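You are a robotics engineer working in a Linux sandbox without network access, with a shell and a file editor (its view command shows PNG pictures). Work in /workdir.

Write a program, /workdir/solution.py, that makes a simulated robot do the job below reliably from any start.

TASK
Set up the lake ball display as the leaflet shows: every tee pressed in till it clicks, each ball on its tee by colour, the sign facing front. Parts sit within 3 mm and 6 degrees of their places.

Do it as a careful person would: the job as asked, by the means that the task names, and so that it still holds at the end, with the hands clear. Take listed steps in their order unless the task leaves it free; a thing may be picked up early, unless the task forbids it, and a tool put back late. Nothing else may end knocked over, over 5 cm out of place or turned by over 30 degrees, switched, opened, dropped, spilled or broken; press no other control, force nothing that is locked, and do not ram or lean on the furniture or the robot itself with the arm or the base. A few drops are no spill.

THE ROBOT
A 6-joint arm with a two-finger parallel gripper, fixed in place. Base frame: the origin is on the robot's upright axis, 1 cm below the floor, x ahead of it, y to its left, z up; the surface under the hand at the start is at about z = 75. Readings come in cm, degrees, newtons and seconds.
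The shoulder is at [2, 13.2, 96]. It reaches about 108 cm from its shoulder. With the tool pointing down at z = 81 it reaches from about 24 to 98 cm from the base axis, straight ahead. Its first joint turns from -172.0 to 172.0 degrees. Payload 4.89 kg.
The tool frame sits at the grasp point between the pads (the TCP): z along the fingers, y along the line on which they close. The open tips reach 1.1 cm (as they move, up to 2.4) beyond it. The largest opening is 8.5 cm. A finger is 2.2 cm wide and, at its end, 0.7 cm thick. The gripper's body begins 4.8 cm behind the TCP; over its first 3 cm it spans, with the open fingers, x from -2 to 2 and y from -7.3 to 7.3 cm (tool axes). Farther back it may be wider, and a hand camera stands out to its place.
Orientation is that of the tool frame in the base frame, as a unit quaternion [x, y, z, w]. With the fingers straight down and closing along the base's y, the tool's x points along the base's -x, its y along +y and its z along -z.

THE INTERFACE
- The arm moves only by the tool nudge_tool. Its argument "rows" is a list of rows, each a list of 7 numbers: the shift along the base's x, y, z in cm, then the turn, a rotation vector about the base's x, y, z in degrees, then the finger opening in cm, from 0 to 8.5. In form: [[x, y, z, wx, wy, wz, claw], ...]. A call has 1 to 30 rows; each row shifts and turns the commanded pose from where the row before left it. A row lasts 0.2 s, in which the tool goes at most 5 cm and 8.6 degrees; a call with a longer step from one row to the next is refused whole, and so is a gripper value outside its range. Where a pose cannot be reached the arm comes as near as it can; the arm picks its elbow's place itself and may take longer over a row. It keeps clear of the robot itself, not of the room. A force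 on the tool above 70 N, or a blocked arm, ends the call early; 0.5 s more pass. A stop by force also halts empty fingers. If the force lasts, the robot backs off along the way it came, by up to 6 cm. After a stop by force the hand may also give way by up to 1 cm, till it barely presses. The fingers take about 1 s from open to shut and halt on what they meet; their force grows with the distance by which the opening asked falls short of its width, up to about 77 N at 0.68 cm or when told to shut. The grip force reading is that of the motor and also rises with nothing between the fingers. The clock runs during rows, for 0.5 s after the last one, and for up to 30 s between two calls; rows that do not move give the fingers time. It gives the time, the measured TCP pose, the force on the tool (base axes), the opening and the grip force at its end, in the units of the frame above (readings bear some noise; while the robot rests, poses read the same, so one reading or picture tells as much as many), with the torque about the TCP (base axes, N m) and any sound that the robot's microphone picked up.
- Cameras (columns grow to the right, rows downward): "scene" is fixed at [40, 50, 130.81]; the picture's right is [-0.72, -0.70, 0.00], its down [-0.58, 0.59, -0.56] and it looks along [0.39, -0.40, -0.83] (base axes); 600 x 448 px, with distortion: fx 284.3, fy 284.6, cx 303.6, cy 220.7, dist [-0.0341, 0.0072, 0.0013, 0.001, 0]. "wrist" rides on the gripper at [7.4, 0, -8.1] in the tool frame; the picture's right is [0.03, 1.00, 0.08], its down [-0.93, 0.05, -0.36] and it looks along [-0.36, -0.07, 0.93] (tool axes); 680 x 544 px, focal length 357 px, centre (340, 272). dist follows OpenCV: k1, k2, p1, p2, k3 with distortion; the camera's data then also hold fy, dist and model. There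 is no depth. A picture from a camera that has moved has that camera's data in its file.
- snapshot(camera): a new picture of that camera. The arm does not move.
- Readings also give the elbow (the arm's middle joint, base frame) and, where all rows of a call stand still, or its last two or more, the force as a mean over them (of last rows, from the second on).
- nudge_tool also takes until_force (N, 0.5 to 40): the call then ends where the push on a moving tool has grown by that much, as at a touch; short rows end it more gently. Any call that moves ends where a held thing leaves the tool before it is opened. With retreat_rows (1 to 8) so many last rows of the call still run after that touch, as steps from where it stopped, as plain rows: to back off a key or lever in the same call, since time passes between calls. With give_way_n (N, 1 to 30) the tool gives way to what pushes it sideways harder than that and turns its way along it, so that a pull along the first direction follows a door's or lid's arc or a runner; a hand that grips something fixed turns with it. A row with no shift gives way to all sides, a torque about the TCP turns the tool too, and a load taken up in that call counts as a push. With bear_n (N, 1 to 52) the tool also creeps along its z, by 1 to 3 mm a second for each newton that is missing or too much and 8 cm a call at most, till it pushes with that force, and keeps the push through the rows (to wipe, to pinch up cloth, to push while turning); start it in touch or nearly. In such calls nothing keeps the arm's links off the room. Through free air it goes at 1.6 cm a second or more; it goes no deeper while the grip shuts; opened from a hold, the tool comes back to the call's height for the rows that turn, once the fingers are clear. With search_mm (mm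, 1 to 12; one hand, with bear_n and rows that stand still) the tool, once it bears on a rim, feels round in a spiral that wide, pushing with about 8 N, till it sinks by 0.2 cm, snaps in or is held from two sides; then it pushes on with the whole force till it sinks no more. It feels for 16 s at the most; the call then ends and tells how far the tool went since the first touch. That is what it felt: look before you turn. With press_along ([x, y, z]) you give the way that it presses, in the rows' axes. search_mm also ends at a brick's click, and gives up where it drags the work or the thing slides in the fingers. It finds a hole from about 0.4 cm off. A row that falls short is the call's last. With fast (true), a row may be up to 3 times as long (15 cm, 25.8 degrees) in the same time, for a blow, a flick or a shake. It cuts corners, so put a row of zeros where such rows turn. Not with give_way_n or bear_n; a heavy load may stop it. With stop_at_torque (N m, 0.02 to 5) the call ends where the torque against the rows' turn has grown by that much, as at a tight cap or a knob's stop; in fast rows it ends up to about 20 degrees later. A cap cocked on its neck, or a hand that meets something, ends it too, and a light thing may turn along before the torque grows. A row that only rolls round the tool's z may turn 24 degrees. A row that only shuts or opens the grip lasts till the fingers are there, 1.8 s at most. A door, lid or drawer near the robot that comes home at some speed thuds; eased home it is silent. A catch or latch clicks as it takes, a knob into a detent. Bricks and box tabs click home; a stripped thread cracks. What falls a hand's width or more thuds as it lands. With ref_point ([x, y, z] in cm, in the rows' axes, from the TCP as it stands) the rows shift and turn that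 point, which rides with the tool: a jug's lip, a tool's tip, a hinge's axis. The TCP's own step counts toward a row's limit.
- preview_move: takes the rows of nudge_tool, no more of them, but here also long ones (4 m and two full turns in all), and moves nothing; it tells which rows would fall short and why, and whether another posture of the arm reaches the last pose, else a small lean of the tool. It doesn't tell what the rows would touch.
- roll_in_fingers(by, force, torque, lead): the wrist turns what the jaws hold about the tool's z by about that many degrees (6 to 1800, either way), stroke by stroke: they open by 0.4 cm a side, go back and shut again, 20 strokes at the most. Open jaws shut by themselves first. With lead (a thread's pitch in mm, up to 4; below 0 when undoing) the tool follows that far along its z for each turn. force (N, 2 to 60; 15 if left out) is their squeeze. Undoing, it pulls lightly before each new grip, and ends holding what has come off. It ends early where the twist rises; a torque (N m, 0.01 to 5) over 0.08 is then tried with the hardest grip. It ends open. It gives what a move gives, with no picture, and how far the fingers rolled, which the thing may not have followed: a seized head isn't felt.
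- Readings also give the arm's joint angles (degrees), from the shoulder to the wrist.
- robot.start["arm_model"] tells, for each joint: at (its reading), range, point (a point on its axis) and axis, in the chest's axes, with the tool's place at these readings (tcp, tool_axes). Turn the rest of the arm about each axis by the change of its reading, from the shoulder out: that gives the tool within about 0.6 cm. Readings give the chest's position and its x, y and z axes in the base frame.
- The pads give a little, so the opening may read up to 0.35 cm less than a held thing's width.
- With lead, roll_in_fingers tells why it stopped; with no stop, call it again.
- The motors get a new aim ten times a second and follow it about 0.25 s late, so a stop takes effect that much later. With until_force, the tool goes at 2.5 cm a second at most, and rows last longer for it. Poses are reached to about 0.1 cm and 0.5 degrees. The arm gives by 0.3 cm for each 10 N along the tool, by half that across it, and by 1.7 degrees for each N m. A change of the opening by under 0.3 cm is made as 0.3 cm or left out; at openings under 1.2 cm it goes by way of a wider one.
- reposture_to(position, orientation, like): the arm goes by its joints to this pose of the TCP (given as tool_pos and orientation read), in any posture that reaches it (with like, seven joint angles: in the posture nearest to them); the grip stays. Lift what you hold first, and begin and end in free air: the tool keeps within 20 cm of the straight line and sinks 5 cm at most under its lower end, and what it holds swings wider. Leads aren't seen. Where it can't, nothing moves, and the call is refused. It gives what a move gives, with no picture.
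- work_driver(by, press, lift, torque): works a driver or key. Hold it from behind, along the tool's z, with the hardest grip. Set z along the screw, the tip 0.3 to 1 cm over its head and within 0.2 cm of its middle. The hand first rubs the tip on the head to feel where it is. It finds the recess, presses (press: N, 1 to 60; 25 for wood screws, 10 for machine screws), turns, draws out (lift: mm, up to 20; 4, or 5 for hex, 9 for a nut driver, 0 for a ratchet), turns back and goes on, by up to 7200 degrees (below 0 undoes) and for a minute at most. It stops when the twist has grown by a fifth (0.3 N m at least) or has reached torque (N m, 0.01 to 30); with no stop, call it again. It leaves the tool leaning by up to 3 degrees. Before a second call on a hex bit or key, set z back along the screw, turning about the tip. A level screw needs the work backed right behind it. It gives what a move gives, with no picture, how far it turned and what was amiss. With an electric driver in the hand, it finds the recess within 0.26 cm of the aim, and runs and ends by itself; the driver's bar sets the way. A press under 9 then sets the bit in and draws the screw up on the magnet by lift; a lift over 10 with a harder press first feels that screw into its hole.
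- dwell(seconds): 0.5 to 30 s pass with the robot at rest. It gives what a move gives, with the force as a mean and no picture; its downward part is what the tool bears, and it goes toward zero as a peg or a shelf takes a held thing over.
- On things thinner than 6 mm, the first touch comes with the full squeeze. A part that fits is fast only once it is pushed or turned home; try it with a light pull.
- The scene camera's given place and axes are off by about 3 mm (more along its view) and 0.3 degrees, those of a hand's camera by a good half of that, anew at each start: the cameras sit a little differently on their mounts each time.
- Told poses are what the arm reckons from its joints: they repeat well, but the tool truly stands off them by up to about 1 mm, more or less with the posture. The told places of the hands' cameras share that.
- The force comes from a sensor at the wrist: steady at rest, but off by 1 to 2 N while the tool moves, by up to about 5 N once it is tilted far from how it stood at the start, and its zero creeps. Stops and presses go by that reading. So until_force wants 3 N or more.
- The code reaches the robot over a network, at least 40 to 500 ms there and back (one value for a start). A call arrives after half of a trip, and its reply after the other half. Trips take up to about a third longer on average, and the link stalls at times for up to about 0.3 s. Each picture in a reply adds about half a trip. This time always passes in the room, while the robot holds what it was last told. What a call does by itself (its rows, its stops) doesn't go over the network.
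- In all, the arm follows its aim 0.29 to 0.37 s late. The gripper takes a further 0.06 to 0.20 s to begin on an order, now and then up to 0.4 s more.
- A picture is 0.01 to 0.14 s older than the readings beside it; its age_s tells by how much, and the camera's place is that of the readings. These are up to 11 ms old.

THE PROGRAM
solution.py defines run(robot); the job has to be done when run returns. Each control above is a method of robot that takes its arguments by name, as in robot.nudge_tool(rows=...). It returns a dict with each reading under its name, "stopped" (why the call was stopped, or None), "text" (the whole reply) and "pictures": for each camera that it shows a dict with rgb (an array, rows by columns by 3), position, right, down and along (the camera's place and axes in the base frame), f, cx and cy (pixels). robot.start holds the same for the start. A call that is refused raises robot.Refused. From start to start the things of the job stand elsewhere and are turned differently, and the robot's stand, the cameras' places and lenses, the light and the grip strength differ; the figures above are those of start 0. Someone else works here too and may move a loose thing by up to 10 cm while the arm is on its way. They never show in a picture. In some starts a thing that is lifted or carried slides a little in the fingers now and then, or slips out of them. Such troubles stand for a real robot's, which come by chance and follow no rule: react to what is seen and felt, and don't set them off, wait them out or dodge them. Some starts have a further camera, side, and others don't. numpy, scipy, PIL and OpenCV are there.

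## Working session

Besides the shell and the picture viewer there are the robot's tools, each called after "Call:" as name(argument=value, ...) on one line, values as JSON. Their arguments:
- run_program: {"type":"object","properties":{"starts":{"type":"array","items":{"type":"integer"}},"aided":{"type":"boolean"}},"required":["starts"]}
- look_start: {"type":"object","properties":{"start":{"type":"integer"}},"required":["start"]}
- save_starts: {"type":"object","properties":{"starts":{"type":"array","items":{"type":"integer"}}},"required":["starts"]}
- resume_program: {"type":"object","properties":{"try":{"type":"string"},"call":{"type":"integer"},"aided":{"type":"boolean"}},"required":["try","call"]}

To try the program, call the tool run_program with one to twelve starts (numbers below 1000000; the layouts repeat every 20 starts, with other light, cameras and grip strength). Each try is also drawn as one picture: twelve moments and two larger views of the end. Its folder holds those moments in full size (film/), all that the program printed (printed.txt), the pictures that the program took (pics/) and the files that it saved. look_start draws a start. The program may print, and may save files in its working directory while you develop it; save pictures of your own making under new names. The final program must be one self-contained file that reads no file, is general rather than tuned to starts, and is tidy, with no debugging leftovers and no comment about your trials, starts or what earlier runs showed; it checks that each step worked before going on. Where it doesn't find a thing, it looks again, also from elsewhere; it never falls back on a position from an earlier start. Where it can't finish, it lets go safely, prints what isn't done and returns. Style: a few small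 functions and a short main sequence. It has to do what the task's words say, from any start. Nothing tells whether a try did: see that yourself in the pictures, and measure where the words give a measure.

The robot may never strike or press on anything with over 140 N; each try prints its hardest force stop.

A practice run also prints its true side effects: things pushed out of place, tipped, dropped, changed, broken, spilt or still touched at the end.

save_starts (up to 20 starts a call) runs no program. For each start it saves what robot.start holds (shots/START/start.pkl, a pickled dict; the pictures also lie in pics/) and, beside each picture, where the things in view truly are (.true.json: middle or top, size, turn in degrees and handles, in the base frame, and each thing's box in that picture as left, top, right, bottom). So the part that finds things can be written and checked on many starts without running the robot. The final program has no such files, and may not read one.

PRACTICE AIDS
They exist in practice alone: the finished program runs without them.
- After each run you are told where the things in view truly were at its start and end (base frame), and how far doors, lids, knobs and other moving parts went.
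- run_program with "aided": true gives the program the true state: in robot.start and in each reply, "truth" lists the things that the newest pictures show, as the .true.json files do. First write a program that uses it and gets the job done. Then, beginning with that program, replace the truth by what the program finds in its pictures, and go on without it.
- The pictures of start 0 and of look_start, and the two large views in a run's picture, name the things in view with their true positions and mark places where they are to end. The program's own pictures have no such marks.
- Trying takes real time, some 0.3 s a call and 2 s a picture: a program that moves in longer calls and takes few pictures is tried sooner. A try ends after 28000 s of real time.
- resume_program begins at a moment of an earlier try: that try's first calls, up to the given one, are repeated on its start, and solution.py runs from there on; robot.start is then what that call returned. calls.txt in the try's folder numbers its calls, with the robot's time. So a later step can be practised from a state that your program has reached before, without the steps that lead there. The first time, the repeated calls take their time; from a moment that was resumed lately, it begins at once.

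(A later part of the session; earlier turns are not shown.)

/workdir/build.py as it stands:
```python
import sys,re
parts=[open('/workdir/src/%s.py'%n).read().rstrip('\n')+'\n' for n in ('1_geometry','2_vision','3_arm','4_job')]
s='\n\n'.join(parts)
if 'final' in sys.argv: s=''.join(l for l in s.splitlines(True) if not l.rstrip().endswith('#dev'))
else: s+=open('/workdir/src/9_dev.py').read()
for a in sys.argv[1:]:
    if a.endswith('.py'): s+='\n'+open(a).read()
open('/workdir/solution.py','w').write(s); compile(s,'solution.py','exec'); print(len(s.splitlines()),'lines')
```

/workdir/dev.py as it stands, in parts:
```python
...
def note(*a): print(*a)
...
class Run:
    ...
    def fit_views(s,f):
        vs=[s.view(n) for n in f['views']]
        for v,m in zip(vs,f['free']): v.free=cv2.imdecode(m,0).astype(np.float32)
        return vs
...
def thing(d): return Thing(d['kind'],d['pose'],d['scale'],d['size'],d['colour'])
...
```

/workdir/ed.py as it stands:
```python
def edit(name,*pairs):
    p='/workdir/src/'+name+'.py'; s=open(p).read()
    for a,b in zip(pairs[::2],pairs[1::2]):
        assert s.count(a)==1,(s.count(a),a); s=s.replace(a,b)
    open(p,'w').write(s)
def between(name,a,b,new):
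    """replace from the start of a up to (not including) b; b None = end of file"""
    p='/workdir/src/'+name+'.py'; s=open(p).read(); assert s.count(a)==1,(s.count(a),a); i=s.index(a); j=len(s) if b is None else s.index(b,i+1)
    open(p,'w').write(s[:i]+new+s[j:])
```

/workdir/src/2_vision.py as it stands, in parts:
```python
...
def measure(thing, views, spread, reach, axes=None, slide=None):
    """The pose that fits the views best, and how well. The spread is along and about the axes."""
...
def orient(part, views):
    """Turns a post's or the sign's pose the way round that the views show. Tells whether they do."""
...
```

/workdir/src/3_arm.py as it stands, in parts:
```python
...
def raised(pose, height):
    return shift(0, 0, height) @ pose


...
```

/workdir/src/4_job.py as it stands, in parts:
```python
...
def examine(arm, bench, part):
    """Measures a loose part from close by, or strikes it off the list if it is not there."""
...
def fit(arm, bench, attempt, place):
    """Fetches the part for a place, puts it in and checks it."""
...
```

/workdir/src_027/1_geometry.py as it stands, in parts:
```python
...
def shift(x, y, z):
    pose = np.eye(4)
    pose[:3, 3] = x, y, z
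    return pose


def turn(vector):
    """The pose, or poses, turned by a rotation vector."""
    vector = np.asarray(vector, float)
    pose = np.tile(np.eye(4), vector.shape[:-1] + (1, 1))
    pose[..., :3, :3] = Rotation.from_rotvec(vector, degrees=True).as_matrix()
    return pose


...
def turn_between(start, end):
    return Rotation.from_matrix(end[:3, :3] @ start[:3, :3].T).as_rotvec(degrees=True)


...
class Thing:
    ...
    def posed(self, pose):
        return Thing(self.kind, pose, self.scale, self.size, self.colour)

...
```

```bash
cd /workdir && for d in runs/034*; do echo $d; grep "dragged\|examined post\|relay\|SETBACK\|CRASH" $d/log.txt | sed 's/SETBACK fit//; s/examined post/ex/' | cut -c1-90 | head -16 | tr '\n' ';' | tr -s ' '; echo; done
```

```text
runs/034_start0
[181] ex 1 [ 74.82 -32.58 75.74] [0.0];[184] dragged [ 3.86 -1.04 0. ] [ 0.02 0.06 -0.57] [-0.2, 0.2, 0.9];[185] ('post', 0) dragged on purpose;[206] ex 1 [ 73.71 -24.01 75.74] [0.0];[213] ('post', 0) dropped on purpose 5 of 27;[234] ex 1 [ 55.31 -20.53 75.74] [0.0];[253] ex 1 [ 64.67 -18.24 75.74] [0.0];[260] ('post', 1) dropped on purpose 7 of 28;[281] ex 1 [ 72.02 -11.95 75.74] [0.0];
runs/034_start10
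[169] ('tee', 5) it is no longer where it was;[214] ex 1 [ 62.54 -28.05 75.78] [0.0];[219] dragged [-0. -4. 0.] [ 0.05 -3.82 -0.06] [0.8, 3.4, 7.3];[220] ('post', 0) dragged on purpose;[241] ex 1 [ 62.66 -32.03 75.78] [0.0];[248] ('post', 0) dropped on purpose 4 of 32;[269] ex 1 [ 62.07 -22.6 75.78] [0.0];[287] ex 1 [ 60.95 -35.94 75.78] [0.0];[294] ('post', 1) dropped on purpose 3 of 42;[315] ex 1 [ 60.52 -35.55 75.78] [0.0];
runs/034_start2
[186] ex 1 [56.68 -6.83 75.81] [0.0];[191] dragged [1.04 3.86 0. ] [ 1.07 3.72 -0.04] [-0.9, -2.9, 7.8];[192] ('post', 0) dragged on purpose;[213] ex 1 [57.72 -3.06 75.81] [0.0];[220] ('post', 0) dropped on purpose 6 of 31;[241] ex 1 [ 62.75 -12.02 75.81] [0.0];[259] ex 1 [59.88 -0.12 75.81] [0.0];[266] ('post', 1) dropped on purpose 4 of 33;[287] ex 0 [];[287] ('post', 1) it is not to be seen;[307] ex 0 [];[307] ('post', 1) it is not to be seen;[327] ex 0 [];[327] ('post', 1) it is not to be seen;[348] ex 0 [];[348] ('post', 1) it is not to be seen;
runs/034_start3
[179] ex 1 [ 82. -24.7 75.62] [0.0];[184] dragged [ 1.04 -3.86 0. ] [ 1.08 -3.71 -0. ] [-1.4, 3.7, 8.3];[185] ('post', 0) dragged on purpose;[206] ex 1 [ 78.78 -16.45 75.62] [0.0];[213] ('post', 0) dropped on purpose 8 of 26;[234] ex 1 [ 63.9 -10.17 75.62] [0.0];[253] ex 1 [ 83. -28.39 75.62] [0.0];[260] ('post', 1) dropped on purpose 7 of 39;[281] ex 1 [ 80.11 -19.33 75.62] [0.0];
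runs/034_start4
[62] ('tall step', 0) the grip missed it;[230] ex 1 [ 75.34 -19.54 75.07] [0.0];[235] dragged [ 1.04 -3.86 0. ] [ 1.04 -3.92 -0.06] [-1.0, 1.7, 8.7];[236] ('post', 0) dragged on purpose;[256] ex 1 [ 76.45 -23.4 75.07] [0.0];[263] ('post', 0) dropped on purpose 6 of 31;[284] ex 1 [ 67.36 -19.24 75.07] [0.0];[311] ex 0 [];[311] ('post', 1) it is not to be seen;[331] ex 1 [70.07 -8.43 75.07] [0.0];[338] ('post', 1) dropped on purpose 6 of 23;[358] ex 1 [66.14 4.7 75.07] [0.0];[358] relay [7.2, 7.8, 8.0, 9.6, 7.5, 7.6] [66.14 4.7 75.07];[368] ('post', 1) there is no room to grip it;[388] ex 1 [66.23 4.67 75.07] [0.0];
runs/034_start6
[185] ex 1 [ 74.92 -24.95 75.21] [0.0];[190] dragged [ 2. -3.46 0. ] [ 2.01 -3.44 -0.05] [0.0, 1.1, 7.6];[191] ('post', 0) dragged on purpose;[212] ex 1 [ 76.99 -28.39 75.21] [0.0];[219] ('post', 0) dropped on purpose 3 of 31;[240] ex 1 [ 63.42 -16.92 75.21] [0.0];[259] ex 1 [ 77. -27.15 75.21] [0.0];[266] ('post', 1) dropped on purpose 7 of 26;[287] ex 1 [ 74.82 -17.36 75.21] [0.0];
runs/034_start8
[187] ex 1 [ 51.16 -14.86 75.19] [0.0];[192] dragged [2.83 2.83 0. ] [ 2.77 2.74 -0.05] [-3.9, -3.2, 7.8];[193] ('post', 0) dragged on purpose;[214] ex 1 [ 53.65 -12.81 75.19] [0.0];[221] ('post', 0) dropped on purpose 2 of 23;[242] ex 1 [ 52.38 -12.87 75.19] [0.0];[260] ex 1 [ 53.16 -24.63 75.19] [0.0];[267] ('post', 1) dropped on purpose 7 of 21;[288] ex 1 [ 47.65 -14.88 75.19] [0.0];[288] relay [9.7, 10.4, 10.5, 9.3, 10.5] [ 47.65 -14.88 75.19];[298] ('post', 1) there is no room to grip it;[319] ex 1 [ 47.81 -14.86 75.19] [0.0];[493] ('post', 1) it does not go in;[518] ex 1 [ 47.96 -14.63 75.19] [0.0];
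runs/034_start9
[180] ex 1 [ 58.23 -25.89 74.6 ] [0.0];[185] dragged [-1.04 -3.86 0. ] [-0.94 -3.75 -0.06] [0.1, 4.5, 9.9];[186] ('post', 0) dragged on purpose;[207] ex 1 [ 57.27 -29.77 74.6 ] [0.0];[214] ('post', 0) dropped on purpose 2 of 26;[235] ex 1 [ 57.42 -17.99 74.6 ] [0.0];[253] ex 1 [ 57.35 -31.13 74.6 ] [0.0];[261] ('post', 1) dropped on purpose 8 of 49;[282] ex 1 [ 59.73 -24.82 74.6 ] [0.0];
```

```bash
cd /workdir; python build.py >/dev/null; grep "lying" runs/034_start2/log.txt | tail -4; sed -n '/\[319\]/,/\[335\]/p' runs/034_start8/log.txt | cut -c1-150; python dev.py 034_start2 285 287 && python -c "
import cv2; im=cv2.imread('/workdir/v/a.png'); cv2.imwrite('/workdir/v/a.png',cv2.resize(im,None,fx=.7,fy=.7))"
```

```text
[348] lying 0.26 0.31 [-0.11 -0.15 -0.34] [ 6.77  9.85 -0.55]
[368] lying 0.21 0.51 [-0.53  0.02 -0.58] [ 7.71 10.4  -3.11]
[389] lying 0.25 0.52 [-0.16 -0.11 -0.34] [ 7.1  10.74 -1.25]
[409] lying 0.23 0.29 [-0.24 -0.01 -0.37] [ 6.61  9.75 -2.43]
[319] lying 0.93 0.94 [-0. -0. -0.] [ 0.06  0.02 -0.  ]
[319] examined post 1 [ 47.81 -14.86  75.19] [0.0]
[319] grip post 7.47 [1.95 0.   6.95] [-0.71  0.   -0.71] [ 52.26  -9.51  77.14  26.5  127.81 129.12]
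[322] relook 0.94 [-0.04 -0.03  0.  ] -0.08
[324] gap 1.48 1.5 [-0.2, 0.0, 2.1] 55.4
[327] in hand 0.5 [-0.12 -0.02 -0.  ] [ 0.11 -0.88  0.11] 0.2
[327] track 1.0 [ 0.01  0.03 -0.  ] -0.08 47
[330] touch [0.   0.01 1.55] [-0.1, -0.4, 2.4]
[333] touch [-0.2   0.04  1.52] [0.2, -0.1, 2.0]
[336] touch [0.19 0.04 1.53] [-0.1, -0.2, 2.8]
[339] touch [ 0.03 -0.15  1.52] [-0.8, 0.3, 2.7]
[342] touch [0.02 0.14 1.54] [-0.5, -0.3, 2.6]
[345] touch [-0.06 -0.14  1.51] [0.1, -0.2, 2.3]
[348] touch [ 0.19 -0.12  1.53] [0.1, -0.2, 3.0]
[351] touch [-0.08  0.12  1.52] [0.8, -0.2, 1.8]
[354] touch [0.17 0.24 1.51] [0.4, -0.4, 2.9]
[357] touch [-0.29 -0.05  1.53] [-0.3, -0.6, 2.7]
[360] touch [0.34 0.07 1.49] [-0.1, -0.5, 1.8]
[363] touch [-0.29 -0.2   1.49] [0.4, -0.4, 3.7]
[366] touch [ 0.37 -0.09  1.52] [-0.3, -0.7, 2.3]
[369] touch [-0.34  0.14  1.51] [0.0, -0.4, 2.7]
[372] touch [0.3  0.22 1.51] [-0.6, -0.6, 2.9]
[375] touch [ 0.07 -0.3   1.53] [0.2, -0.4, 2.7]
[378] touch [0.03 0.31 1.49] [-0.4, -0.4, 1.6]
[381] touch [-0.03 -0.32  1.51] [-0.1, -0.5, 2.3]
[384] touch [ 0.15 -0.31  1.52] [0.2, -0.1, 3.3]
[387] touch [-0.18  0.34  1.5 ] [0.5, -0.8, 2.2]
[390] touch [0.09 0.36 1.49] [0.3, -0.4, 2.2]
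[393] touch [-0.47 -0.12  1.52] [0.0, -0.4, 2.7]
[396] touch [0.51 0.1  1.54] [-0.2, -0.3, 2.4]
[399] touch [-0.42 -0.25  1.53] [0.2, -0.3, 2.8]
[402] touch [ 0.54 -0.04  1.52] [-0.5, -0.6, 2.3]
[405] touch [-0.46  0.03  1.49] [-0.3, -1.3, 3.3]
[408] touch [0.37 0.26 1.51] [0.2, -0.8, 3.8]
[411] touch [-0.22 -0.36  1.52] [0.9, -0.9, 2.7]
[414] touch [ 0.37 -0.23  1.53] [0.0, -0.4, 3.3]
[417] touch [-0.38  0.27  1.49] [-0.4, -0.6, 2.5]
[420] touch [0.33 0.4  1.53] [0.3, 0.1, 2.1]
[423] touch [-0.67 -0.14  1.52] [-0.4, -0.3, 2.6]
[426] touch [0.62 0.13 1.47] [-0.9, -0.5, 2.9]
[429] touch [-0.4  -0.4   1.52] [0.4, -0.7, 3.0]
[432] touch [ 0.6  -0.26  1.53] [0.4, -0.5, 2.0]
[435] touch [-0.52  0.28  1.48] [-0.4, -0.5, 3.0]
[438] touch [0.37 0.4  1.5 ] [-0.7, -0.5, 2.5]
[441] touch [-0.56 -0.26  1.49] [-0.1, -0.1, 3.1]
[444] touch [ 0.62 -0.04  1.53] [0.4, -0.9, 2.3]
[447] touch [-0.67  0.09  1.5 ] [-0.3, -0.1, 2.7]
[450] touch [0.65 0.22 1.5 ] [-0.3, -0.5, 2.7]
[453] touch [-0.58 -0.41  1.5 ] [-0.4, -0.5, 3.2]
[456] touch [ 0.72 -0.21  1.5 ] [-0.4, -0.2, 2.5]
[459] touch [-0.65  0.12  1.49] [-0.1, -0.9, 2.5]
[462] touch [0.55 0.42 1.48] [-0.7, -0.9, 3.1]
[465] touch [-0.78 -0.2   1.49] [0.3, -0.1, 2.9]
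[468] touch [0.78 0.17 1.48] [-0.5, -0.8, 3.2]
[471] touch [-0.75 -0.3   1.51] [-0.3, -0.2, 2.6]
[474] touch [0.86 0.05 1.49] [0.1, -0.7, 2.6]
[477] touch [-0.72 -0.05  1.51] [0.6, -0.6, 2.0]
[480] touch [0.74 0.32 1.5 ] [-0.4, -0.9, 3.0]
[483] touch [-0.72 -0.46  1.51] [0.9, -0.3, 3.6]
[486] touch [ 0.87 -0.18  1.48] [-0.5, -0.3, 3.2]
[489] touch [-0.75  0.2   1.49] [0.1, -0.6, 2.6]
[492] touch [0.78 0.39 1.49] [0.4, -0.7, 3.5]
[493] SETBACK fit ('post', 1) it does not go in
[510] track 1.0 [-0.02 -0.05 -0.01] -0.0 452
[514] track 1.0 [0.02 0.04 0.02] 0.01 296
[514] stock si po WYYWWO
[518] lying 0.95 0.95 [-0. -0. -0.] [ 0.05 -0.02 -0.  ]
[518] examined post 1 [ 47.96 -14.63  75.19] [0.0]
[518] grip post 7.88 [1.95 0.   6.95] [-0.71  0.   -0.71] [ 52.42  -9.29  77.14  26.72 127.66 129.49]
[521] relook 0.94 [-0.07 -0.    0.  ] -0.09
[523] gap 1.52 1.5 [0.1, -0.3, 2.1] 74.5
[526] in hand 0.79 [ 0.02 -0.   -0.01] [-0.13  0.28 -0.24] 0.05
[526] track 1.0 [ 0.02  0.02 -0.  ] -0.1 48
[529] touch [0.09 0.01 0.16] [-0.1, -0.9, 3.0]
[532] track 1.0 [ 0.02  0.04 -0.  ] 0.02 70
[532] check ('post', 1) [(0.81, array([0.05, 0.02, 0.01]))]
[536] lying 1.0 1.0 [-0.  0. -0.] [ 0.06 -0.34 -0.  ]
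[536] examined sign 1 [ 36.13 -14.85  75.77] [0.0]
[536] grip sign 7.23 [-0.49 -1.37  0.  ] [ 0.5   0.87 -0.  ] [ 36.2  -15.33  77.15  28.07  78.95  19.77]
[539] relook 1.0 [ 0.08 -0.04  0.  ] -0.11
[541] gap 5.24 5.24 [1.1, -0.6, 0.7] 49.6
[544] in hand 0.87 [0.03 0.02 0.13] [ 0.09  0.23 -0.28] 0.15
[544] track 0.0 [0. 0. 0.] 0.0 0
[547] touch [ 0.02 -0.05 -0.02] [0.7, 0.6, 4.5]
[553] track 1.0 [-0.02  0.   -0.02] 0.01 255
[553] centre 0.8 [0.04 0.01 0.04] 0.58
[554] track 1.0 [ 0.01  0.01 -0.  ] -0.01 135
[554] check ('sign', 0) [(0.7, array([-0.09, -0.09, -0.03]))]
[558] track 1.0 [-0.    0.01 -0.01] 0.01 261
[558] track 1.0 [-0.   -0.   -0.01] -0.0 261
[558] check ('sign', 0) [(0.95, array([-0.04, -0.07,  0.  ])), (0.95, array([ 0.01, -0.16, -0.07]))]
[558] cpu 81.01
```

View /workdir/v/a.png

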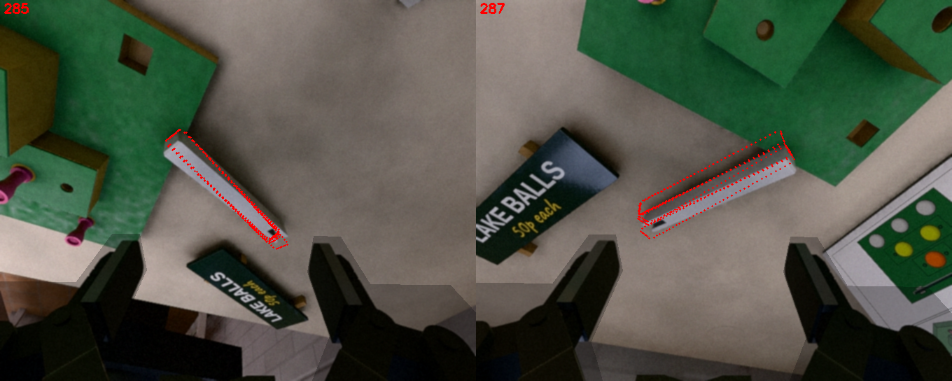

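```bash
cd /workdir && python - <<'E'
from ed import *
between('4_job','def measure_lying(part, views):','def examine(arm, bench, part):','''def measure_aslant(part, views):
    """The best of the fits that begin with a long part level, or with either end raised."""
    across, fits = np.cross(part.pose[:3, part.size.argmax()], Z), []
    for slope, rise, aside in product((0, -10, 10), (0, -1, 1), (0, -0.7, 0.7)):
        pose = shift(*part.middle + rise * Z + aside * across) @ turn(slope * across) @ shift(*-part.middle) @ part.pose
        for reach in (1, 0.5, 0.3, 0.2):
            pose, quality = measure(part.posed(pose), views, (1, 1, 1, 6, 6, 6), reach)
        fits.append((pose, quality))
    return max(fits, key=lambda fit: fit[1])


def measure_lying(part, views):
    """Measures a post or the sign as lying flat or, if that fits clearly better, aslant."""
    part.pose, quality = measure(part, views, (1, 1, 0.3 * (part.kind == "sign"), 0, 0, 8), 1)
    if quality < 0.8:
        aslant, better = measure_aslant(part, views)
        note("lying", quality, better, (aslant - part.pose)[:3, 3], turn_between(part.pose, aslant))  #dev
        if better > quality + 0.2:
            part.pose, quality = aslant, better
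    return quality > 0.55 and orient(part, views)


''')
E
cat > t.py <<'E'
from dev import *
import dev,os
dev.note=lambda *a:print('   ',*[np.round(x,2) if not isinstance(x,str) else x for x in a],end=' ')
for d in sorted(glob.glob('runs/02[3-9]*')+glob.glob('runs/03[0-4]*')):
    if not os.path.exists(d+'/dev.pkl'): continue
    r=Run(d[5:])
    for f in r.fits:
        if f['thing']['kind'] in('post','sign') and f['reach']==1 and tuple(f['spread']) ==(1,1,0.3*(f['thing']['kind']=='sign'),0,0,8) and f['quality']<0.8 and f['views'][-1]==f['call'] and len(f['views'])==2:
            vs=r.fit_views(f); p=thing(f['thing']); t0=time.time(); print(d[5:],f['call'],p.kind,end='')
            ok=measure_lying(p,vs)
            T=[t for t in vs[-1].truth if ('post' in t['name'] if p.kind=='post' else t['name']=='price sign')]
            T=min(T,key=lambda t:norm(t['centre']-p.middle)) if T else None
            print(ok,T and (p.middle-T['centre']),'%.1fs'%(time.time()-t0))
E
python t.py
```

```text
023_start421 218 sign    lying 0.78 0.75 [-0.   -0.02 -0.04] [ 0.29 -0.01 -0.05] True [ 0.03 -0.02 -0.08] 2.2s
023_start426 185 post    lying 0.75 0.96 [ 0.04  0.01 -0.09] [ 0.04  0.37 -0.33] True [-0.1  -0.07 -0.02] 1.9s
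026_start510 180 post    lying 0.63 0.97 [ 0.02 -0.05 -0.1 ] [-0.13  0.14 -0.12] True [-0.01  0.04 -0.13] 1.8s
026_start511 181 post    lying 0.58 1.0 [ 0.07  0.01 -0.13] [0.16 0.1  0.15] True [ 0.   -0.02 -0.09] 1.9s
027_start601 230 post    lying 0.49 0.95 [ 0.04  0.01 -0.11] [ 0.12  0.16 -0.01] True [-0.06  0.02 -0.07] 1.9s
028_start601 73 post    lying 0.74 0.92 [-0.06  0.03 -0.09] [ 0.05  0.09 -0.05] True [-0.1   0.04  0.04] 2.0s
028_start601 277 post    lying 0.74 0.92 [-0.11  0.06 -0.09] [ 0.07  0.03 -0.06] True [-0.04  0.04  0.04] 2.0s
029_start601 73 post    lying 0.6 0.94 [ 0.18 -0.03 -0.12] [ 0.19  0.2  -0.05] True [-0.05 -0.01 -0.07] 2.0s
029_start601 101 post    lying 0.52 0.92 [ 0.03 -0.01 -0.11] [ 0.05  0.07 -0.04] True [-0.1   0.08 -0.07] 2.0s
030_start706 317 sign    lying 0.35 0.95 [-0.02  0.01  0.21] [ 4.34  8.83 -0.05] True None 2.3s
030_start706 343 sign    lying 0.46 0.95 [ 0.02  0.04 -0.1 ] [ 2.91 -1.66  1.3 ] True None 2.2s
030_start708 207 post    lying 0.53 0.95 [-0.01  0.03 -0.11] [ 0.27  0.29 -0.06] True None 1.9s
032_start707 71 post    lying 0.23 0.59 [-1.07 -1.85  3.04] [ 7.28 -7.14 -0.65] True [14.32 39.74 -3.94] 1.9s
034_start2 287 post    lying 0.24 0.92 [-0.02  0.09  0.33] [10.14  0.18  1.02] True [ 0.    0.07 -0.03] 1.9s
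034_start2 307 post    lying 0.26 0.91 [ 0.32 -0.04  1.27] [10.08 -0.25  5.12] True [ 0.02  0.08 -0.02] 2.0s
034_start2 327 post    lying 0.22 0.91 [-0.04 -0.68  1.28] [10.21 -0.05  4.9 ] True [ 0.01  0.09 -0.01] 1.9s
034_start2 348 post    lying 0.26 0.95 [ 0.27 -0.11  1.24] [10.21  0.04  4.81] True [-0.02  0.03 -0.05] 2.0s
034_start2 368 post    lying 0.21 0.92 [-0.19  0.21  1.22] [10.14  0.13  1.6 ] True [-0.    0.08 -0.06] 2.1s
034_start2 389 post    lying 0.25 0.92 [ 0.29 -0.01  1.25] [10.14 -0.12  4.31] True [ 0.    0.07 -0.04] 2.0s
034_start2 409 post    lying 0.23 0.91 [0.12 0.07 1.25] [10.19  0.13  2.75] True [-0.    0.06 -0.04] 2.0s
```

```bash
cd /workdir && python - <<'E'
from ed import *
edit('4_job','if better > quality + 0.2:','if better > max(quality + 0.2, 0.7):')
E
python build.py
```

```text
1664 lines
```

Call:
run_program(starts=[810,811,812,813,814,815,816,817,800,801,805,806])

```text
start 810: the program ran to its end; ended at 758 s after 349 calls; force stops 0; side effects: none; picture: runs/035_start810/film.png
truly, at the start (base frame, cm): display base middle [52.6, 14.9, 76.9], turned -109.0 degrees; long step middle [53.7, -11.3, 76.0], turned -84.0 degrees; tall step middle [28.7, 13.0, 77.1], turned 106.0 degrees; sample ball middle [45.5, 49.7, 77.7], turned -90.0 degrees; sample ball middle [52.1, 43.3, 77.7], turned -65.0 degrees; sample ball middle [45.6, 36.8, 77.7], turned -39.0 degrees; sample ball middle [45.6, 43.3, 77.7], turned -15.0 degrees; sample ball middle [52.1, 36.9, 77.7], turned 11.0 degrees; sample ball middle [52.0, 49.8, 77.7], turned 35.0 degrees; sign post middle [62.0, -22.6, 75.8], turned -88.0 degrees; sign post middle [62.5, -28.1, 75.8], turned -84.0 degrees; price sign middle [35.7, -13.2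, 76.4], turned -82.0 degrees; castle tee middle [28.0, 45.5, 77.3], turned 18.0 degrees; castle tee middle [26.5, 41.8, 77.3], turned -165.0 degrees; castle tee middle [25.1, 38.0, 77.3], turned 148.0 degrees; castle tee middle [34.4, 40.0, 75.6], turned -150.0 degrees
truly, at the end (base frame, cm): display base middle [52.6, 14.9, 76.9], turned -109.0 degrees; long step middle [51.0, 15.5, 78.3], turned -109.0 degrees; tall step middle [56.2, 13.7, 79.4], turned 71.0 degrees; sample ball middle [43.4, 10.0, 81.6], turned -107.0 degrees; sample ball middle [45.8, 17.2, 81.6], turned -69.0 degrees; sample ball middle [48.3, 24.4, 81.6], turned -117.0 degrees; sample ball middle [49.7, 11.9, 83.7], turned -48.0 degrees; sample ball middle [52.2, 19.1, 83.7], turned -53.0 degrees; sample ball middle [56.2, 13.7, 85.8], turned -15.0 degrees; sign post middle [57.7, 4.7, 83.0], turned 71.0 degrees; sign post middle [62.9, 20.0, 83.0], turned 71.0 degrees; price sign middle [60.4, 12.4, 90.7], turned -109.0 degrees; leaflet middle [78.9, 13.0, 88.3], turned -90.0 degrees; sign rest middle [36.1, -13.1, 75.6], turned -62.0 degrees; ball board middle [48.8, 43.3, 75.6], turned -90.0 degrees
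The display is set up.

start 811: the program ran to its end; ended at 743 s after 339 calls; force stops 0; side effects: none; picture: runs/035_start811/film.png
truly, at the start (base frame, cm): display base middle [63.6, 8.7, 76.3], turned -144.0 degrees; long step middle [72.9, -18.9, 75.5], turned -88.0 degrees; tall step middle [62.9, -22.7, 76.6], turned 101.0 degrees; sample ball middle [68.0, 42.5, 77.3], turned -75.0 degrees; sample ball middle [76.1, 37.9, 77.3], turned -50.0 degrees; sample ball middle [71.4, 29.8, 77.3], turned -25.0 degrees; sample ball middle [69.7, 36.1, 77.3], turned 0.0 degrees; sample ball middle [77.8, 31.5, 77.3], turned 25.0 degrees; sample ball middle [74.3, 44.2, 77.3], turned 50.0 degrees; sign post middle [73.3, -35.8, 75.2], turned -110.0 degrees; sign post middle [67.1, -42.2, 75.2], turned -116.0 degrees; price sign middle [52.2, -21.6, 75.9], turned -106.0 degrees; castle tee middle [54.4, 35.4, 76.8], turned 164.0 degrees; castle tee middle [48.6, 38.4, 75.0], turned 178.0 degrees; castle tee middle [54.4, 27.2, 76.8], turned -91.0 degrees; castle tee middle [58.7, 35.3, 76.8], turned -97.0 degrees
truly, at the end (base frame, cm): display base middle [63.6, 8.7, 76.3], turned -144.0 degrees; long step middle [62.6, 10.1, 77.9], turned -144.0 degrees; tall step middle [65.8, 5.5, 78.9], turned -145.0 degrees; sample ball middle [52.9, 10.1, 81.3], turned -84.0 degrees; sample ball middle [59.3, 14.7, 81.3], turned -59.0 degrees; sample ball middle [65.7, 19.2, 81.3], turned -81.0 degrees; sample ball middle [65.7, 12.4, 83.4], turned -24.0 degrees; sample ball middle [59.4, 7.8, 83.4], turned 16.0 degrees; sample ball middle [65.8, 5.5, 85.6], turned 27.0 degrees; sign post middle [61.7, -3.0, 82.7], turned -144.0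 degrees; sign post middle [75.2, 6.7, 82.7], turned 36.0 degrees; price sign middle [68.4, 1.9, 90.6], turned -144.0 degrees; castle tee middle [65.8, 5.5, 81.5], turned 139.0 degrees; castle tee middle [59.3, 14.7, 77.2], turned -72.0 degrees; castle tee middle [59.4, 7.8, 79.4], turned -88.0 degrees; castle tee middle [52.9, 10.1, 77.2], turned -16.0 degrees
The display is set up.

start 812: the program ran to its end; ended at 734 s after 323 calls; force stops 0; side effects: none; picture: runs/035_start812/film.png
truly, at the start (base frame, cm): display base middle [54.5, -2.2, 76.5], turned -74.0 degrees; long step middle [73.8, 6.2, 75.7], turned 99.0 degrees; tall step middle [36.8, -7.0, 76.7], turned 48.0 degrees; sample ball middle [60.0, 31.1, 77.3], turned -90.0 degrees; sample ball middle [65.8, 24.1, 77.3], turned -70.0 degrees; sample ball middle [58.8, 18.2, 77.3], turned -51.0 degrees; sample ball middle [59.4, 24.7, 77.3], turned -21.0 degrees; sample ball middle [65.2, 17.6, 77.3], turned 4.0 degrees; sample ball middle [66.4, 30.5, 77.3], turned 30.0 degrees; sign post middle [67.7, -28.3, 75.4], turned -129.0 degrees; sign post middle [39.8, -42.3, 75.4], turned -128.0 degrees; price sign middle [37.6, -25.1, 76.1], turned -15.0 degrees; castle tee middle [40.0, 32.8, 76.9], turned 20.0 degrees; castle tee middle [38.2, 29.4, 76.9], turned 26.0 degrees; castle tee middle [36.4, 25.9, 76.9], turned 53.0 degrees; castle tee middle [43.6, 31.0, 76.9], turned 175.0 degrees
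truly, at the end (base frame, cm): display base middle [54.4, -2.2, 76.5], turned -74.0 degrees; long step middle [52.8, -2.7, 77.9], turned 106.0 degrees; tall step middle [57.9, -1.1, 78.9], turned 106.0 degrees; sample ball middle [49.8, -11.2, 81.1], turned -119.0 degrees; sample ball middle [47.8, -4.1, 81.1], turned -83.0 degrees; sample ball middle [45.7, 3.0, 81.1], turned -96.0 degrees; sample ball middle [53.8, -6.2, 83.1], turned -12.0 degrees; sample ball middle [51.8, 0.9, 83.1], turned 19.0 degrees; sample ball middle [57.9, -1.1, 85.2], turned 0.0 degrees; sign post middle [59.9, 7.6, 82.5], turned -74.0 degrees; sign post middle [64.2, -7.5, 82.5], turned 106.0 degrees; price sign middle [62.0, 0.0, 89.9], turned -74.0 degrees; castle tee middle [49.8, -11.2, 77.3], turned -85.0 degrees; castle tee middle [57.9, -1.1, 81.4], turned -18.0 degrees; castle tee middle [51.8, 0.9, 79.3], turned 56.0 degrees; castle tee middle [53.8, -6.2, 79.3], turned 163.0 degrees
The display is set up.

start 813: the program ran to its end; ended at 716 s after 332 calls; force stops 0; side effects: none; picture: runs/035_start813/film.png
truly, at the start (base frame, cm): display base middle [61.3, 19.8, 75.1], turned 176.0 degrees; long step middle [76.3, -30.0, 74.2], turned 156.0 degrees; tall step middle [67.0, -4.0, 75.3], turned 109.0 degrees; sample ball middle [61.4, 56.2, 76.0], turned -94.0 degrees; sample ball middle [67.6, 49.5, 76.0], turned -68.0 degrees; sample ball middle [60.8, 43.3, 76.0], turned -42.0 degrees; sample ball middle [61.1, 49.8, 76.0], turned -18.0 degrees; sample ball middle [67.3, 43.0, 76.0], turned 8.0 degrees; sample ball middle [67.9, 55.9, 76.0], turned 32.0 degrees; sign post middle [66.8, -11.2, 74.0], turned -72.0 degrees;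 sign post middle [74.8, -16.6, 74.0], turned -97.0 degrees; price sign middle [53.6, -9.7, 74.6], turned -70.0 degrees; castle tee middle [44.9, 52.2, 73.8], turned -127.0 degrees; castle tee middle [40.7, 42.5, 75.5], turned -172.0 degrees; castle tee middle [41.0, 38.5, 75.5], turned 96.0 degrees; castle tee middle [44.5, 46.8, 75.5], turned 2.0 degrees
truly, at the end (base frame, cm): display base middle [61.3, 19.8, 75.1], turned 176.0 degrees; long step middle [61.5, 21.5, 76.5], turned 177.0 degrees; tall step middle [61.1, 16.0, 77.6], turned 176.0 degrees; sample ball middle [61.8, 26.9, 79.9], turned -112.0 degrees; sample ball middle [54.2, 27.4, 79.9], turned -71.0 degrees; sample ball middle [69.4, 26.4, 79.9], turned -90.0 degrees; sample ball middle [57.6, 21.7, 81.9], turned -37.0 degrees; sample ball middle [65.3, 21.3, 81.9], turned -56.0 degrees; sample ball middle [61.1, 16.0, 84.0], turned 13.0 degrees; sign post middle [68.9, 11.1, 81.2], turned -4.0 degrees; sign post middle [52.8, 12.1, 81.2], turned 176.0 degrees; price sign middle [61.0, 11.6, 88.9], turned 177.0 degrees; castle tee middle [54.2, 27.4, 75.9], turned 115.0 degrees; castle tee middle [57.6, 21.7, 78.0], turned 169.0 degrees; castle tee middle [61.8, 26.9, 75.9], turned 43.0 degrees; castle tee middle [65.3, 21.3, 78.0], turned -112.0 degrees
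truly, parts that move: cash box lid turns from 0 (shut) to 105 (open) degrees: -0 at the start, -0 to -0 on the way, -0 at the end
The display is set up.

start 814: the program ran to its end; ended at 649 s after 332 calls; force stops 0; side effects: none; picture: runs/035_start814/film.png
truly, at the start (base frame, cm): display base middle [64.3, 19.0, 75.9], turned -91.0 degrees; long step middle [74.6, -6.7, 75.1], turned -90.0 degrees; tall step middle [46.9, 13.2, 76.1], turned 55.0 degrees; sample ball middle [64.9, 52.5, 76.8], turned -100.0 degrees; sample ball middle [70.2, 44.8, 76.8], turned -76.0 degrees; sample ball middle [62.5, 39.5, 76.8], turned -51.0 degrees; sample ball middle [63.7, 46.0, 76.8], turned -26.0 degrees; sample ball middle [69.0, 38.3, 76.8], turned 0.0 degrees; sample ball middle [71.4, 51.3, 76.8], turned 25.0 degrees; sign post middle [70.7, -20.7, 74.8], turned -86.0 degrees; sign post middle [73.2, -28.0, 74.8], turned -80.0 degrees; price sign middle [50.0, -8.7, 75.5], turned -117.0 degrees; castle tee middle [46.9, 52.4, 76.3], turned -152.0 degrees; castle tee middle [46.3, 48.4, 76.3], turned 110.0 degrees; castle tee middle [45.7, 44.5, 76.3], turned -6.0 degrees; castle tee middle [51.1, 51.8, 76.3], turned -62.0 degrees
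truly, at the end (base frame, cm): display base middle [64.3, 19.0, 75.9], turned -91.0 degrees; long step middle [62.5, 19.0, 77.4], turned -91.0 degrees; tall step middle [68.1, 18.9, 78.4], turned 89.0 degrees; sample ball middle [57.1, 19.1, 80.7], turned -118.0 degrees; sample ball middle [57.0, 11.4, 80.7], turned -77.0 degrees; sample ball middle [57.1, 26.7, 80.7], turned -116.0 degrees; sample ball middle [62.5, 15.2, 82.8], turned -41.0 degrees; sample ball middle [62.6, 22.9, 82.8], turned -46.0 degrees; sample ball middle [68.1, 18.9, 84.9], turned -7.0 degrees; sign post middle [72.6, 27.0, 82.1], turned 89.0 degrees; sign post middle [72.4, 10.8, 82.1], turned 89.0 degrees; price sign middle [72.5, 18.9, 89.8], turned -91.0 degrees; castle tee middle [68.1, 18.9, 81.0], turned 80.0 degrees; castle tee middle [62.5, 15.2, 78.8], turned -21.0 degrees; castle tee middle [57.0, 11.4, 76.7], turned -17.0 degrees; castle tee middle [62.6, 22.9, 78.8], turned -61.0 degrees
The display is set up.

start 815: the program ran to its end; ended at 715 s after 353 calls; force stops 0; side effects: none; picture: runs/035_start815/film.png
truly, at the start (base frame, cm): display base middle [65.3, 21.1, 74.9], turned -71.0 degrees; long step middle [65.9, -9.2, 74.1], turned 155.0 degrees; tall step middle [57.4, 0.7, 75.1], turned 2.0 degrees; sample ball middle [68.5, 56.6, 75.7], turned -112.0 degrees; sample ball middle [72.1, 48.0, 75.7], turned -88.0 degrees; sample ball middle [63.5, 44.6, 75.7], turned -64.0 degrees; sample ball middle [66.0, 50.6, 75.7], turned -38.0 degrees; sample ball middle [69.6, 42.1, 75.7], turned -13.0 degrees; sample ball middle [74.6, 54.0, 75.7], turned 13.0 degrees; sign post middle [57.3, -17.7, 73.8], turned -95.0 degrees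; sign post middle [64.1, -23.1, 73.8], turned -108.0 degrees; price sign middle [41.9, -6.5, 74.6], turned 39.0 degrees; castle tee middle [49.3, 55.4, 75.4], turned 44.0 degrees; castle tee middle [46.6, 52.5, 75.4], turned -132.0 degrees; castle tee middle [44.0, 49.6, 75.4], turned 152.0 degrees; castle tee middle [52.3, 52.6, 75.4], turned 31.0 degrees
truly, at the end (base frame, cm): display base middle [65.4, 21.1, 74.9], turned -71.0 degrees; long step middle [63.7, 20.6, 76.3], turned 109.0 degrees; tall step middle [68.9, 22.4, 77.4], turned -71.0 degrees; sample ball middle [61.2, 11.8, 79.6], turned -117.0 degrees; sample ball middle [58.7, 18.8, 79.6], turned -98.0 degrees; sample ball middle [56.3, 25.9, 79.6], turned -124.0 degrees; sample ball middle [62.5, 24.2, 81.7], turned -63.0 degrees; sample ball middle [65.0, 17.1, 81.7], turned -9.0 degrees; sample ball middle [68.9, 22.4, 83.7], turned -73.0 degrees; sign post middle [75.6, 16.3, 81.0], turned 109.0 degrees; sign post middle [70.4, 31.3, 81.0], turned 109.0 degrees; price sign middle [73.0, 23.8, 88.5], turned -71.0 degrees; castle tee middle [62.5, 24.2, 77.8], turned -43.0 degrees; castle tee middle [68.9, 22.4, 79.9], turned -173.0 degrees; castle tee middle [65.0, 17.1, 77.8], turned 66.0 degrees; castle tee middle [58.7, 18.8, 75.7], turned -6.0 degrees
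The display is set up.

start 816: the program ran to its end; ended at 864 s after 381 calls; force stops 0; side effects: none; picture: runs/035_start816/film.png
truly, at the start (base frame, cm): display base middle [55.7, 3.6, 75.5], turned -87.0 degrees; long step middle [66.9, -25.6, 74.6], turned -21.0 degrees; tall step middle [54.1, -17.3, 75.7], turned -82.0 degrees; sample ball middle [65.5, 41.0, 76.4], turned -89.0 degrees; sample ball middle [72.2, 34.5, 76.4], turned -64.0 degrees; sample ball middle [65.7, 27.8, 76.4], turned -39.0 degrees; sample ball middle [65.6, 34.4, 76.4], turned -14.0 degrees; sample ball middle [72.3, 27.9, 76.4], turned 11.0 degrees; sample ball middle [72.1, 41.1, 76.4], turned 36.0 degrees; sign post middle [58.7, -34.1, 74.3], turned -104.0 degrees; sign post middle [53.7, -44.1, 74.3], turned -130.0 degrees; price sign middle [41.5, -24.2, 75.0], turned -116.0 degrees; castle tee middle [47.4, 37.1, 76.0], turned -88.0 degrees; castle tee middle [51.4, 38.8, 76.0], turned -117.0 degrees; castle tee middle [53.0, 34.9, 76.0], turned -86.0 degrees
truly, at the end (base frame, cm): display base middle [55.7, 3.5, 75.5], turned -87.0 degrees; long step middle [54.0, 3.4, 77.0], turned -86.0 degrees; tall step middle [59.7, 3.8, 78.1], turned -87.0 degrees; sample ball middle [48.3, 3.1, 80.5], turned -100.0 degrees; sample ball middle [48.8, -4.9, 80.5], turned -76.0 degrees; sample ball middle [47.8, 11.1, 80.5], turned -111.0 degrees; sample ball middle [54.2, -0.6, 82.7], turned -101.0 degrees; sample ball middle [53.7, 7.4, 82.7], turned 4.0 degrees; sample ball middle [59.7, 3.8, 84.9], turned 70.0 degrees; sign post middle [64.8, -4.4, 81.9], turned 93.0 degrees; sign post middle [63.8, 12.5, 81.9], turned 93.0 degrees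; price sign middle [64.3, 4.0, 90.0], turned -87.0 degrees; castle tee middle [47.8, 11.1, 76.4], turned -130.0 degrees; castle tee middle [54.2, -0.6, 78.6], turned -55.0 degrees; castle tee middle [48.3, 3.1, 76.4], turned -158.0 degrees; castle tee middle [59.7, 3.8, 80.8], turned -113.0 degrees
truly, parts that move: cash box lid turns from 0 (shut) to 105 (open) degrees: -0 at the start, -0 to -0 on the way, -0 at the end
The display is set up.

start 817: the program ran to its end; ended at 683 s after 350 calls; force stops 0; side effects: none; picture: runs/035_start817/film.png
truly, at the start (base frame, cm): display base middle [52.7, 29.6, 76.7], turned 9.0 degrees; long step middle [49.9, 1.5, 75.9], turned 82.0 degrees; tall step middle [46.8, -23.8, 77.0], turned 77.0 degrees; sample ball middle [38.4, 57.3, 77.6], turned -71.0 degrees; sample ball middle [46.8, 53.2, 77.6], turned -46.0 degrees; sample ball middle [42.7, 44.8, 77.6], turned -21.0 degrees; sample ball middle [40.5, 51.0, 77.6], turned 4.0 degrees; sample ball middle [48.9, 47.0, 77.6], turned 29.0 degrees; sample ball middle [44.6, 59.4, 77.6], turned 54.0 degrees; sign post middle [65.7, 0.7, 75.6], turned -98.0 degrees; sign post middle [69.5, -6.6, 75.6], turned -89.0 degrees; price sign middle [38.7, -2.8, 76.5], turned -76.0 degrees; castle tee middle [25.4, 44.2, 77.2], turned 157.0 degrees; castle tee middle [25.0, 40.3, 77.2], turned 152.0 degrees; castle tee middle [24.7, 36.3, 77.2], turned -95.0 degrees; castle tee middle [29.5, 43.8, 77.2], turned -81.0 degrees
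truly, at the end (base frame, cm): display base middle [52.7, 29.6, 76.7], turned 9.0 degrees; long step middle [53.0, 27.9, 78.2], turned 9.0 degrees; tall step middle [52.1, 33.3, 79.2], turned -171.0 degrees; sample ball middle [61.3, 23.8, 81.5], turned -90.0 degrees; sample ball middle [53.8, 22.6, 81.5], turned -36.0 degrees; sample ball middle [46.4, 21.4, 81.5], turned -13.0 degrees; sample ball middle [49.3, 27.3, 83.5], turned -50.0 degrees; sample ball middle [56.7, 28.5, 83.5], turned 9.0 degrees; sample ball middle [52.1, 33.3, 85.6], turned -5.0 degrees; sign post middle [59.3, 38.9, 82.8], turned -171.0 degrees; sign post middle [43.5, 36.2, 82.8], turned -171.0 degrees; price sign middle [51.4, 37.5, 90.4], turned 9.0 degrees; castle tee middle [56.7, 28.5, 79.6], turned 147.0 degrees; castle tee middle [52.1, 33.3, 81.7], turned -115.0 degrees; castle tee middle [53.8, 22.6, 77.6], turned -132.0 degrees; castle tee middle [49.3, 27.3, 79.6], turned -62.0 degrees
The display is set up.

start 800: the program ran to its end; ended at 744 s after 380 calls; force stops 0; side effects: none; picture: runs/035_start800/film.png
truly, at the start (base frame, cm): display base middle [69.7, 15.9, 76.8], turned -115.0 degrees; long step middle [76.9, -13.7, 76.0], turned -141.0 degrees; tall step middle [64.7, -4.4, 77.1], turned 168.0 degrees; sample ball middle [70.6, 51.1, 77.7], turned -64.0 degrees; sample ball middle [79.4, 48.1, 77.7], turned -39.0 degrees; sample ball middle [76.4, 39.2, 77.7], turned -14.0 degrees; sample ball middle [73.5, 45.2, 77.7], turned 11.0 degrees; sample ball middle [82.4, 42.2, 77.7], turned 36.0 degrees; sample ball middle [76.5, 54.0, 77.7], turned 61.0 degrees; sign post middle [55.6, -20.7, 75.7], turned -126.0 degrees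; sign post middle [74.8, -32.7, 75.7], turned -63.0 degrees; price sign middle [47.9, -3.4, 76.5], turned 59.0 degrees; castle tee middle [56.2, 51.5, 77.3], turned -64.0 degrees; castle tee middle [55.9, 47.6, 77.3], turned -95.0 degrees; castle tee middle [55.6, 43.6, 77.3], turned 147.0 degrees; castle tee middle [60.4, 51.2, 77.3], turned 4.0 degrees
truly, at the end (base frame, cm): display base middle [69.7, 15.9, 76.8], turned -115.0 degrees; long step middle [68.2, 16.6, 78.3], turned -115.0 degrees; tall step middle [73.1, 14.3, 79.4], turned -115.0 degrees; sample ball middle [66.5, 25.8, 81.6], turned -120.0 degrees; sample ball middle [60.0, 12.1, 81.6], turned -23.0 degrees; sample ball middle [63.3, 18.9, 81.6], turned -9.0 degrees; sample ball middle [69.8, 20.1, 83.7], turned -11.0 degrees; sample ball middle [66.6, 13.2, 83.7], turned 26.0 degrees; sample ball middle [73.1, 14.3, 85.8], turned 51.0 degrees; sign post middle [73.6, 5.1, 83.0], turned 65.0 degrees; sign post middle [80.5, 19.7, 83.0], turned 64.0 degrees; price sign middle [77.1, 12.4, 90.7], turned -115.0 degrees; castle tee middle [63.3, 18.9, 77.7], turned -89.0 degrees; castle tee middle [69.8, 20.1, 79.8], turned 93.0 degrees; castle tee middle [60.0, 12.1, 77.7], turned 69.0 degrees; castle tee middle [73.1, 14.3, 81.9], turned -97.0 degrees
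The display is set up.

start 801: the program ran to its end; ended at 768 s after 312 calls; force stops 0; side effects: none; picture: runs/035_start801/film.png
truly, at the start (base frame, cm): display base middle [47.5, 12.1, 75.8], turned -4.0 degrees; long step middle [59.6, -14.7, 75.0], turned -139.0 degrees; tall step middle [28.8, -11.6, 76.0], turned -127.0 degrees; sample ball middle [55.0, 47.2, 76.7], turned -101.0 degrees; sample ball middle [60.2, 39.5, 76.7], turned -76.0 degrees; sample ball middle [52.6, 34.2, 76.7], turned -51.0 degrees; sample ball middle [53.8, 40.7, 76.7], turned -26.0 degrees; sample ball middle [59.0, 33.0, 76.7], turned -1.0 degrees; sample ball middle [61.5, 45.9, 76.7], turned 24.0 degrees; sign post middle [51.6, -27.4, 74.7], turned -76.0 degrees; sign post middle [48.5, -34.2, 74.7], turned -83.0 degrees; price sign middle [41.2, -13.1, 75.3], turned -73.0 degrees; castle tee middle [39.2, 44.3, 76.3], turned -135.0 degrees; castle tee middle [36.3, 41.4, 76.3], turned 140.0 degrees; castle tee middle [33.4, 38.5, 76.3], turned -135.0 degrees; castle tee middle [42.2, 41.2, 76.3], turned 115.0 degrees
truly, at the end (base frame, cm): display base middle [47.5, 12.2, 75.8], turned -4.0 degrees; long step middle [47.4, 10.4, 77.3], turned 176.0 degrees; tall step middle [47.7, 16.1, 78.4], turned 176.0 degrees; sample ball middle [54.8, 4.3, 80.7], turned -135.0 degrees; sample ball middle [47.0, 4.9, 80.7], turned -113.0 degrees; sample ball middle [39.2, 5.4, 80.7], turned -114.0 degrees; sample ball middle [51.3, 10.1, 82.9], turned -44.0 degrees; sample ball middle [43.5, 10.7, 82.9], turned -49.0 degrees; sample ball middle [47.7, 16.1, 85.0], turned -9.0 degrees; sign post middle [56.4, 20.0, 82.1], turned -4.0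 degrees; sign post middle [39.8, 21.2, 82.1], turned -4.0 degrees; price sign middle [48.0, 20.6, 90.0], turned -4.0 degrees; leaflet middle [76.0, 16.9, 87.2], turned -99.0 degrees; sign rest middle [40.7, -12.9, 74.5], turned -63.0 degrees; tee block middle [37.8, 39.9, 74.9], turned -135.0 degrees; ball board middle [56.9, 40.0, 74.5], turned -100.0 degrees
The display is set up.

start 805: the program ran to its end; ended at 668 s after 321 calls; force stops 0; side effects: none; picture: runs/035_start805/film.png
truly, at the start (base frame, cm): display base middle [53.1, 18.5, 76.3], turned -73.0 degrees; long step middle [56.2, -11.1, 75.5], turned -160.0 degrees; tall step middle [33.9, 17.2, 76.6], turned 138.0 degrees; sample ball middle [47.1, 55.5, 77.2], turned -92.0 degrees; sample ball middle [53.4, 48.6, 77.2], turned -67.0 degrees; sample ball middle [46.6, 42.3, 77.2], turned -42.0 degrees; sample ball middle [46.8, 48.9, 77.2], turned -17.0 degrees; sample ball middle [53.2, 42.0, 77.2], turned 8.0 degrees; sample ball middle [53.7, 55.2, 77.2], turned 33.0 degrees; sign post middle [58.3, -22.7, 75.2], turned -79.0 degrees; sign post middle [42.8, -27.6, 75.2], turned -84.0 degrees; price sign middle [36.4, -4.7, 75.9], turned 81.0 degrees; castle tee middle [32.7, 50.7, 76.8], turned 151.0 degrees; castle tee middle [30.6, 47.4, 76.8], turned 162.0 degrees; castle tee middle [28.4, 44.1, 76.8], turned -123.0 degrees; castle tee middle [36.2, 48.5, 76.8], turned 20.0 degrees
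truly, at the end (base frame, cm): display base middle [53.1, 18.5, 76.3], turned -73.0 degrees; long step middle [51.5, 18.0, 77.8], turned -73.0 degrees; tall step middle [56.7, 19.6, 78.8], turned 107.0 degrees; sample ball middle [48.5, 9.2, 81.1], turned -120.0 degrees; sample ball middle [46.3, 16.5, 81.1], turned -81.0 degrees; sample ball middle [44.1, 23.7, 81.1], turned -101.0 degrees; sample ball middle [52.6, 14.4, 83.2], turned -31.0 degrees; sample ball middle [50.4, 21.6, 83.2], turned -36.0 degrees; sample ball middle [56.7, 19.6, 85.2], turned 5.0 degrees; sign post middle [63.2, 13.2, 82.5], turned 107.0 degrees; sign post middle [58.5, 28.6, 82.5], turned 107.0 degrees; price sign middle [60.8, 20.8, 90.1], turned -73.0 degrees; castle tee middle [46.3, 16.5, 77.2], turned 120.0 degrees; castle tee middle [50.4, 21.6, 79.3], turned -150.0 degrees; castle tee middle [44.1, 23.7, 77.2], turned -115.0 degrees; castle tee middle [52.6, 14.4, 79.3], turned 86.0 degrees
The display is set up.

start 806: the program ran to its end; ended at 705 s after 325 calls; force stops 0; side effects: none; picture: runs/035_start806/film.png
truly, at the start (base frame, cm): display base middle [54.1, 22.8, 76.3], turned -81.0 degrees; long step middle [63.0, -1.6, 75.4], turned -83.0 degrees; tall step middle [70.6, 8.0, 76.5], turned -99.0 degrees; sample ball middle [60.8, 56.3, 77.2], turned -88.0 degrees; sample ball middle [67.6, 49.9, 77.2], turned -63.0 degrees; sample ball middle [61.2, 43.1, 77.2], turned -38.0 degrees; sample ball middle [61.0, 49.7, 77.2], turned -13.0 degrees; sample ball middle [67.8, 43.3, 77.2], turned 12.0 degrees; sample ball middle [67.4, 56.5, 77.2], turned 37.0 degrees; sign post middle [63.3, -17.0, 75.1], turned -91.0 degrees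; sign post middle [74.8, -25.0, 75.1], turned -56.0 degrees; price sign middle [48.5, -4.8, 75.8], turned 56.0 degrees; castle tee middle [46.7, 54.0, 76.8], turned 115.0 degrees; castle tee middle [45.8, 49.9, 76.8], turned 47.0 degrees; castle tee middle [44.8, 45.8, 76.8], turned -103.0 degrees; castle tee middle [51.0, 53.0, 76.8], turned 84.0 degrees
truly, at the end (base frame, cm): display base middle [54.1, 22.8, 76.3], turned -81.0 degrees; long step middle [52.3, 22.5, 77.8], turned -81.0 degrees; tall step middle [58.1, 23.5, 78.9], turned -81.0 degrees; sample ball middle [46.7, 21.6, 81.3], turned -64.0 degrees; sample ball middle [48.0, 13.7, 81.3], turned -69.0 degrees; sample ball middle [45.5, 29.5, 81.3], turned -25.0 degrees; sample ball middle [51.7, 26.5, 83.5], turned -44.0 degrees; sample ball middle [53.0, 18.6, 83.5], turned -40.0 degrees; sample ball middle [58.1, 23.5, 85.7], turned -74.0 degrees; sign post middle [64.0, 15.8, 82.8], turned 99.0 degrees; sign post middle [61.3, 32.5, 82.8], turned -81.0 degrees; price sign middle [62.7, 24.2, 90.8], turned -81.0 degrees; castle tee middle [58.1, 23.5, 81.6], turned 78.0 degrees; castle tee middle [53.0, 18.6, 79.4], turned 12.0 degrees; castle tee middle [46.7, 21.6, 77.2], turned -109.0 degrees; castle tee middle [51.7, 26.5, 79.4], turned 48.0 degrees
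The display is set up.
```

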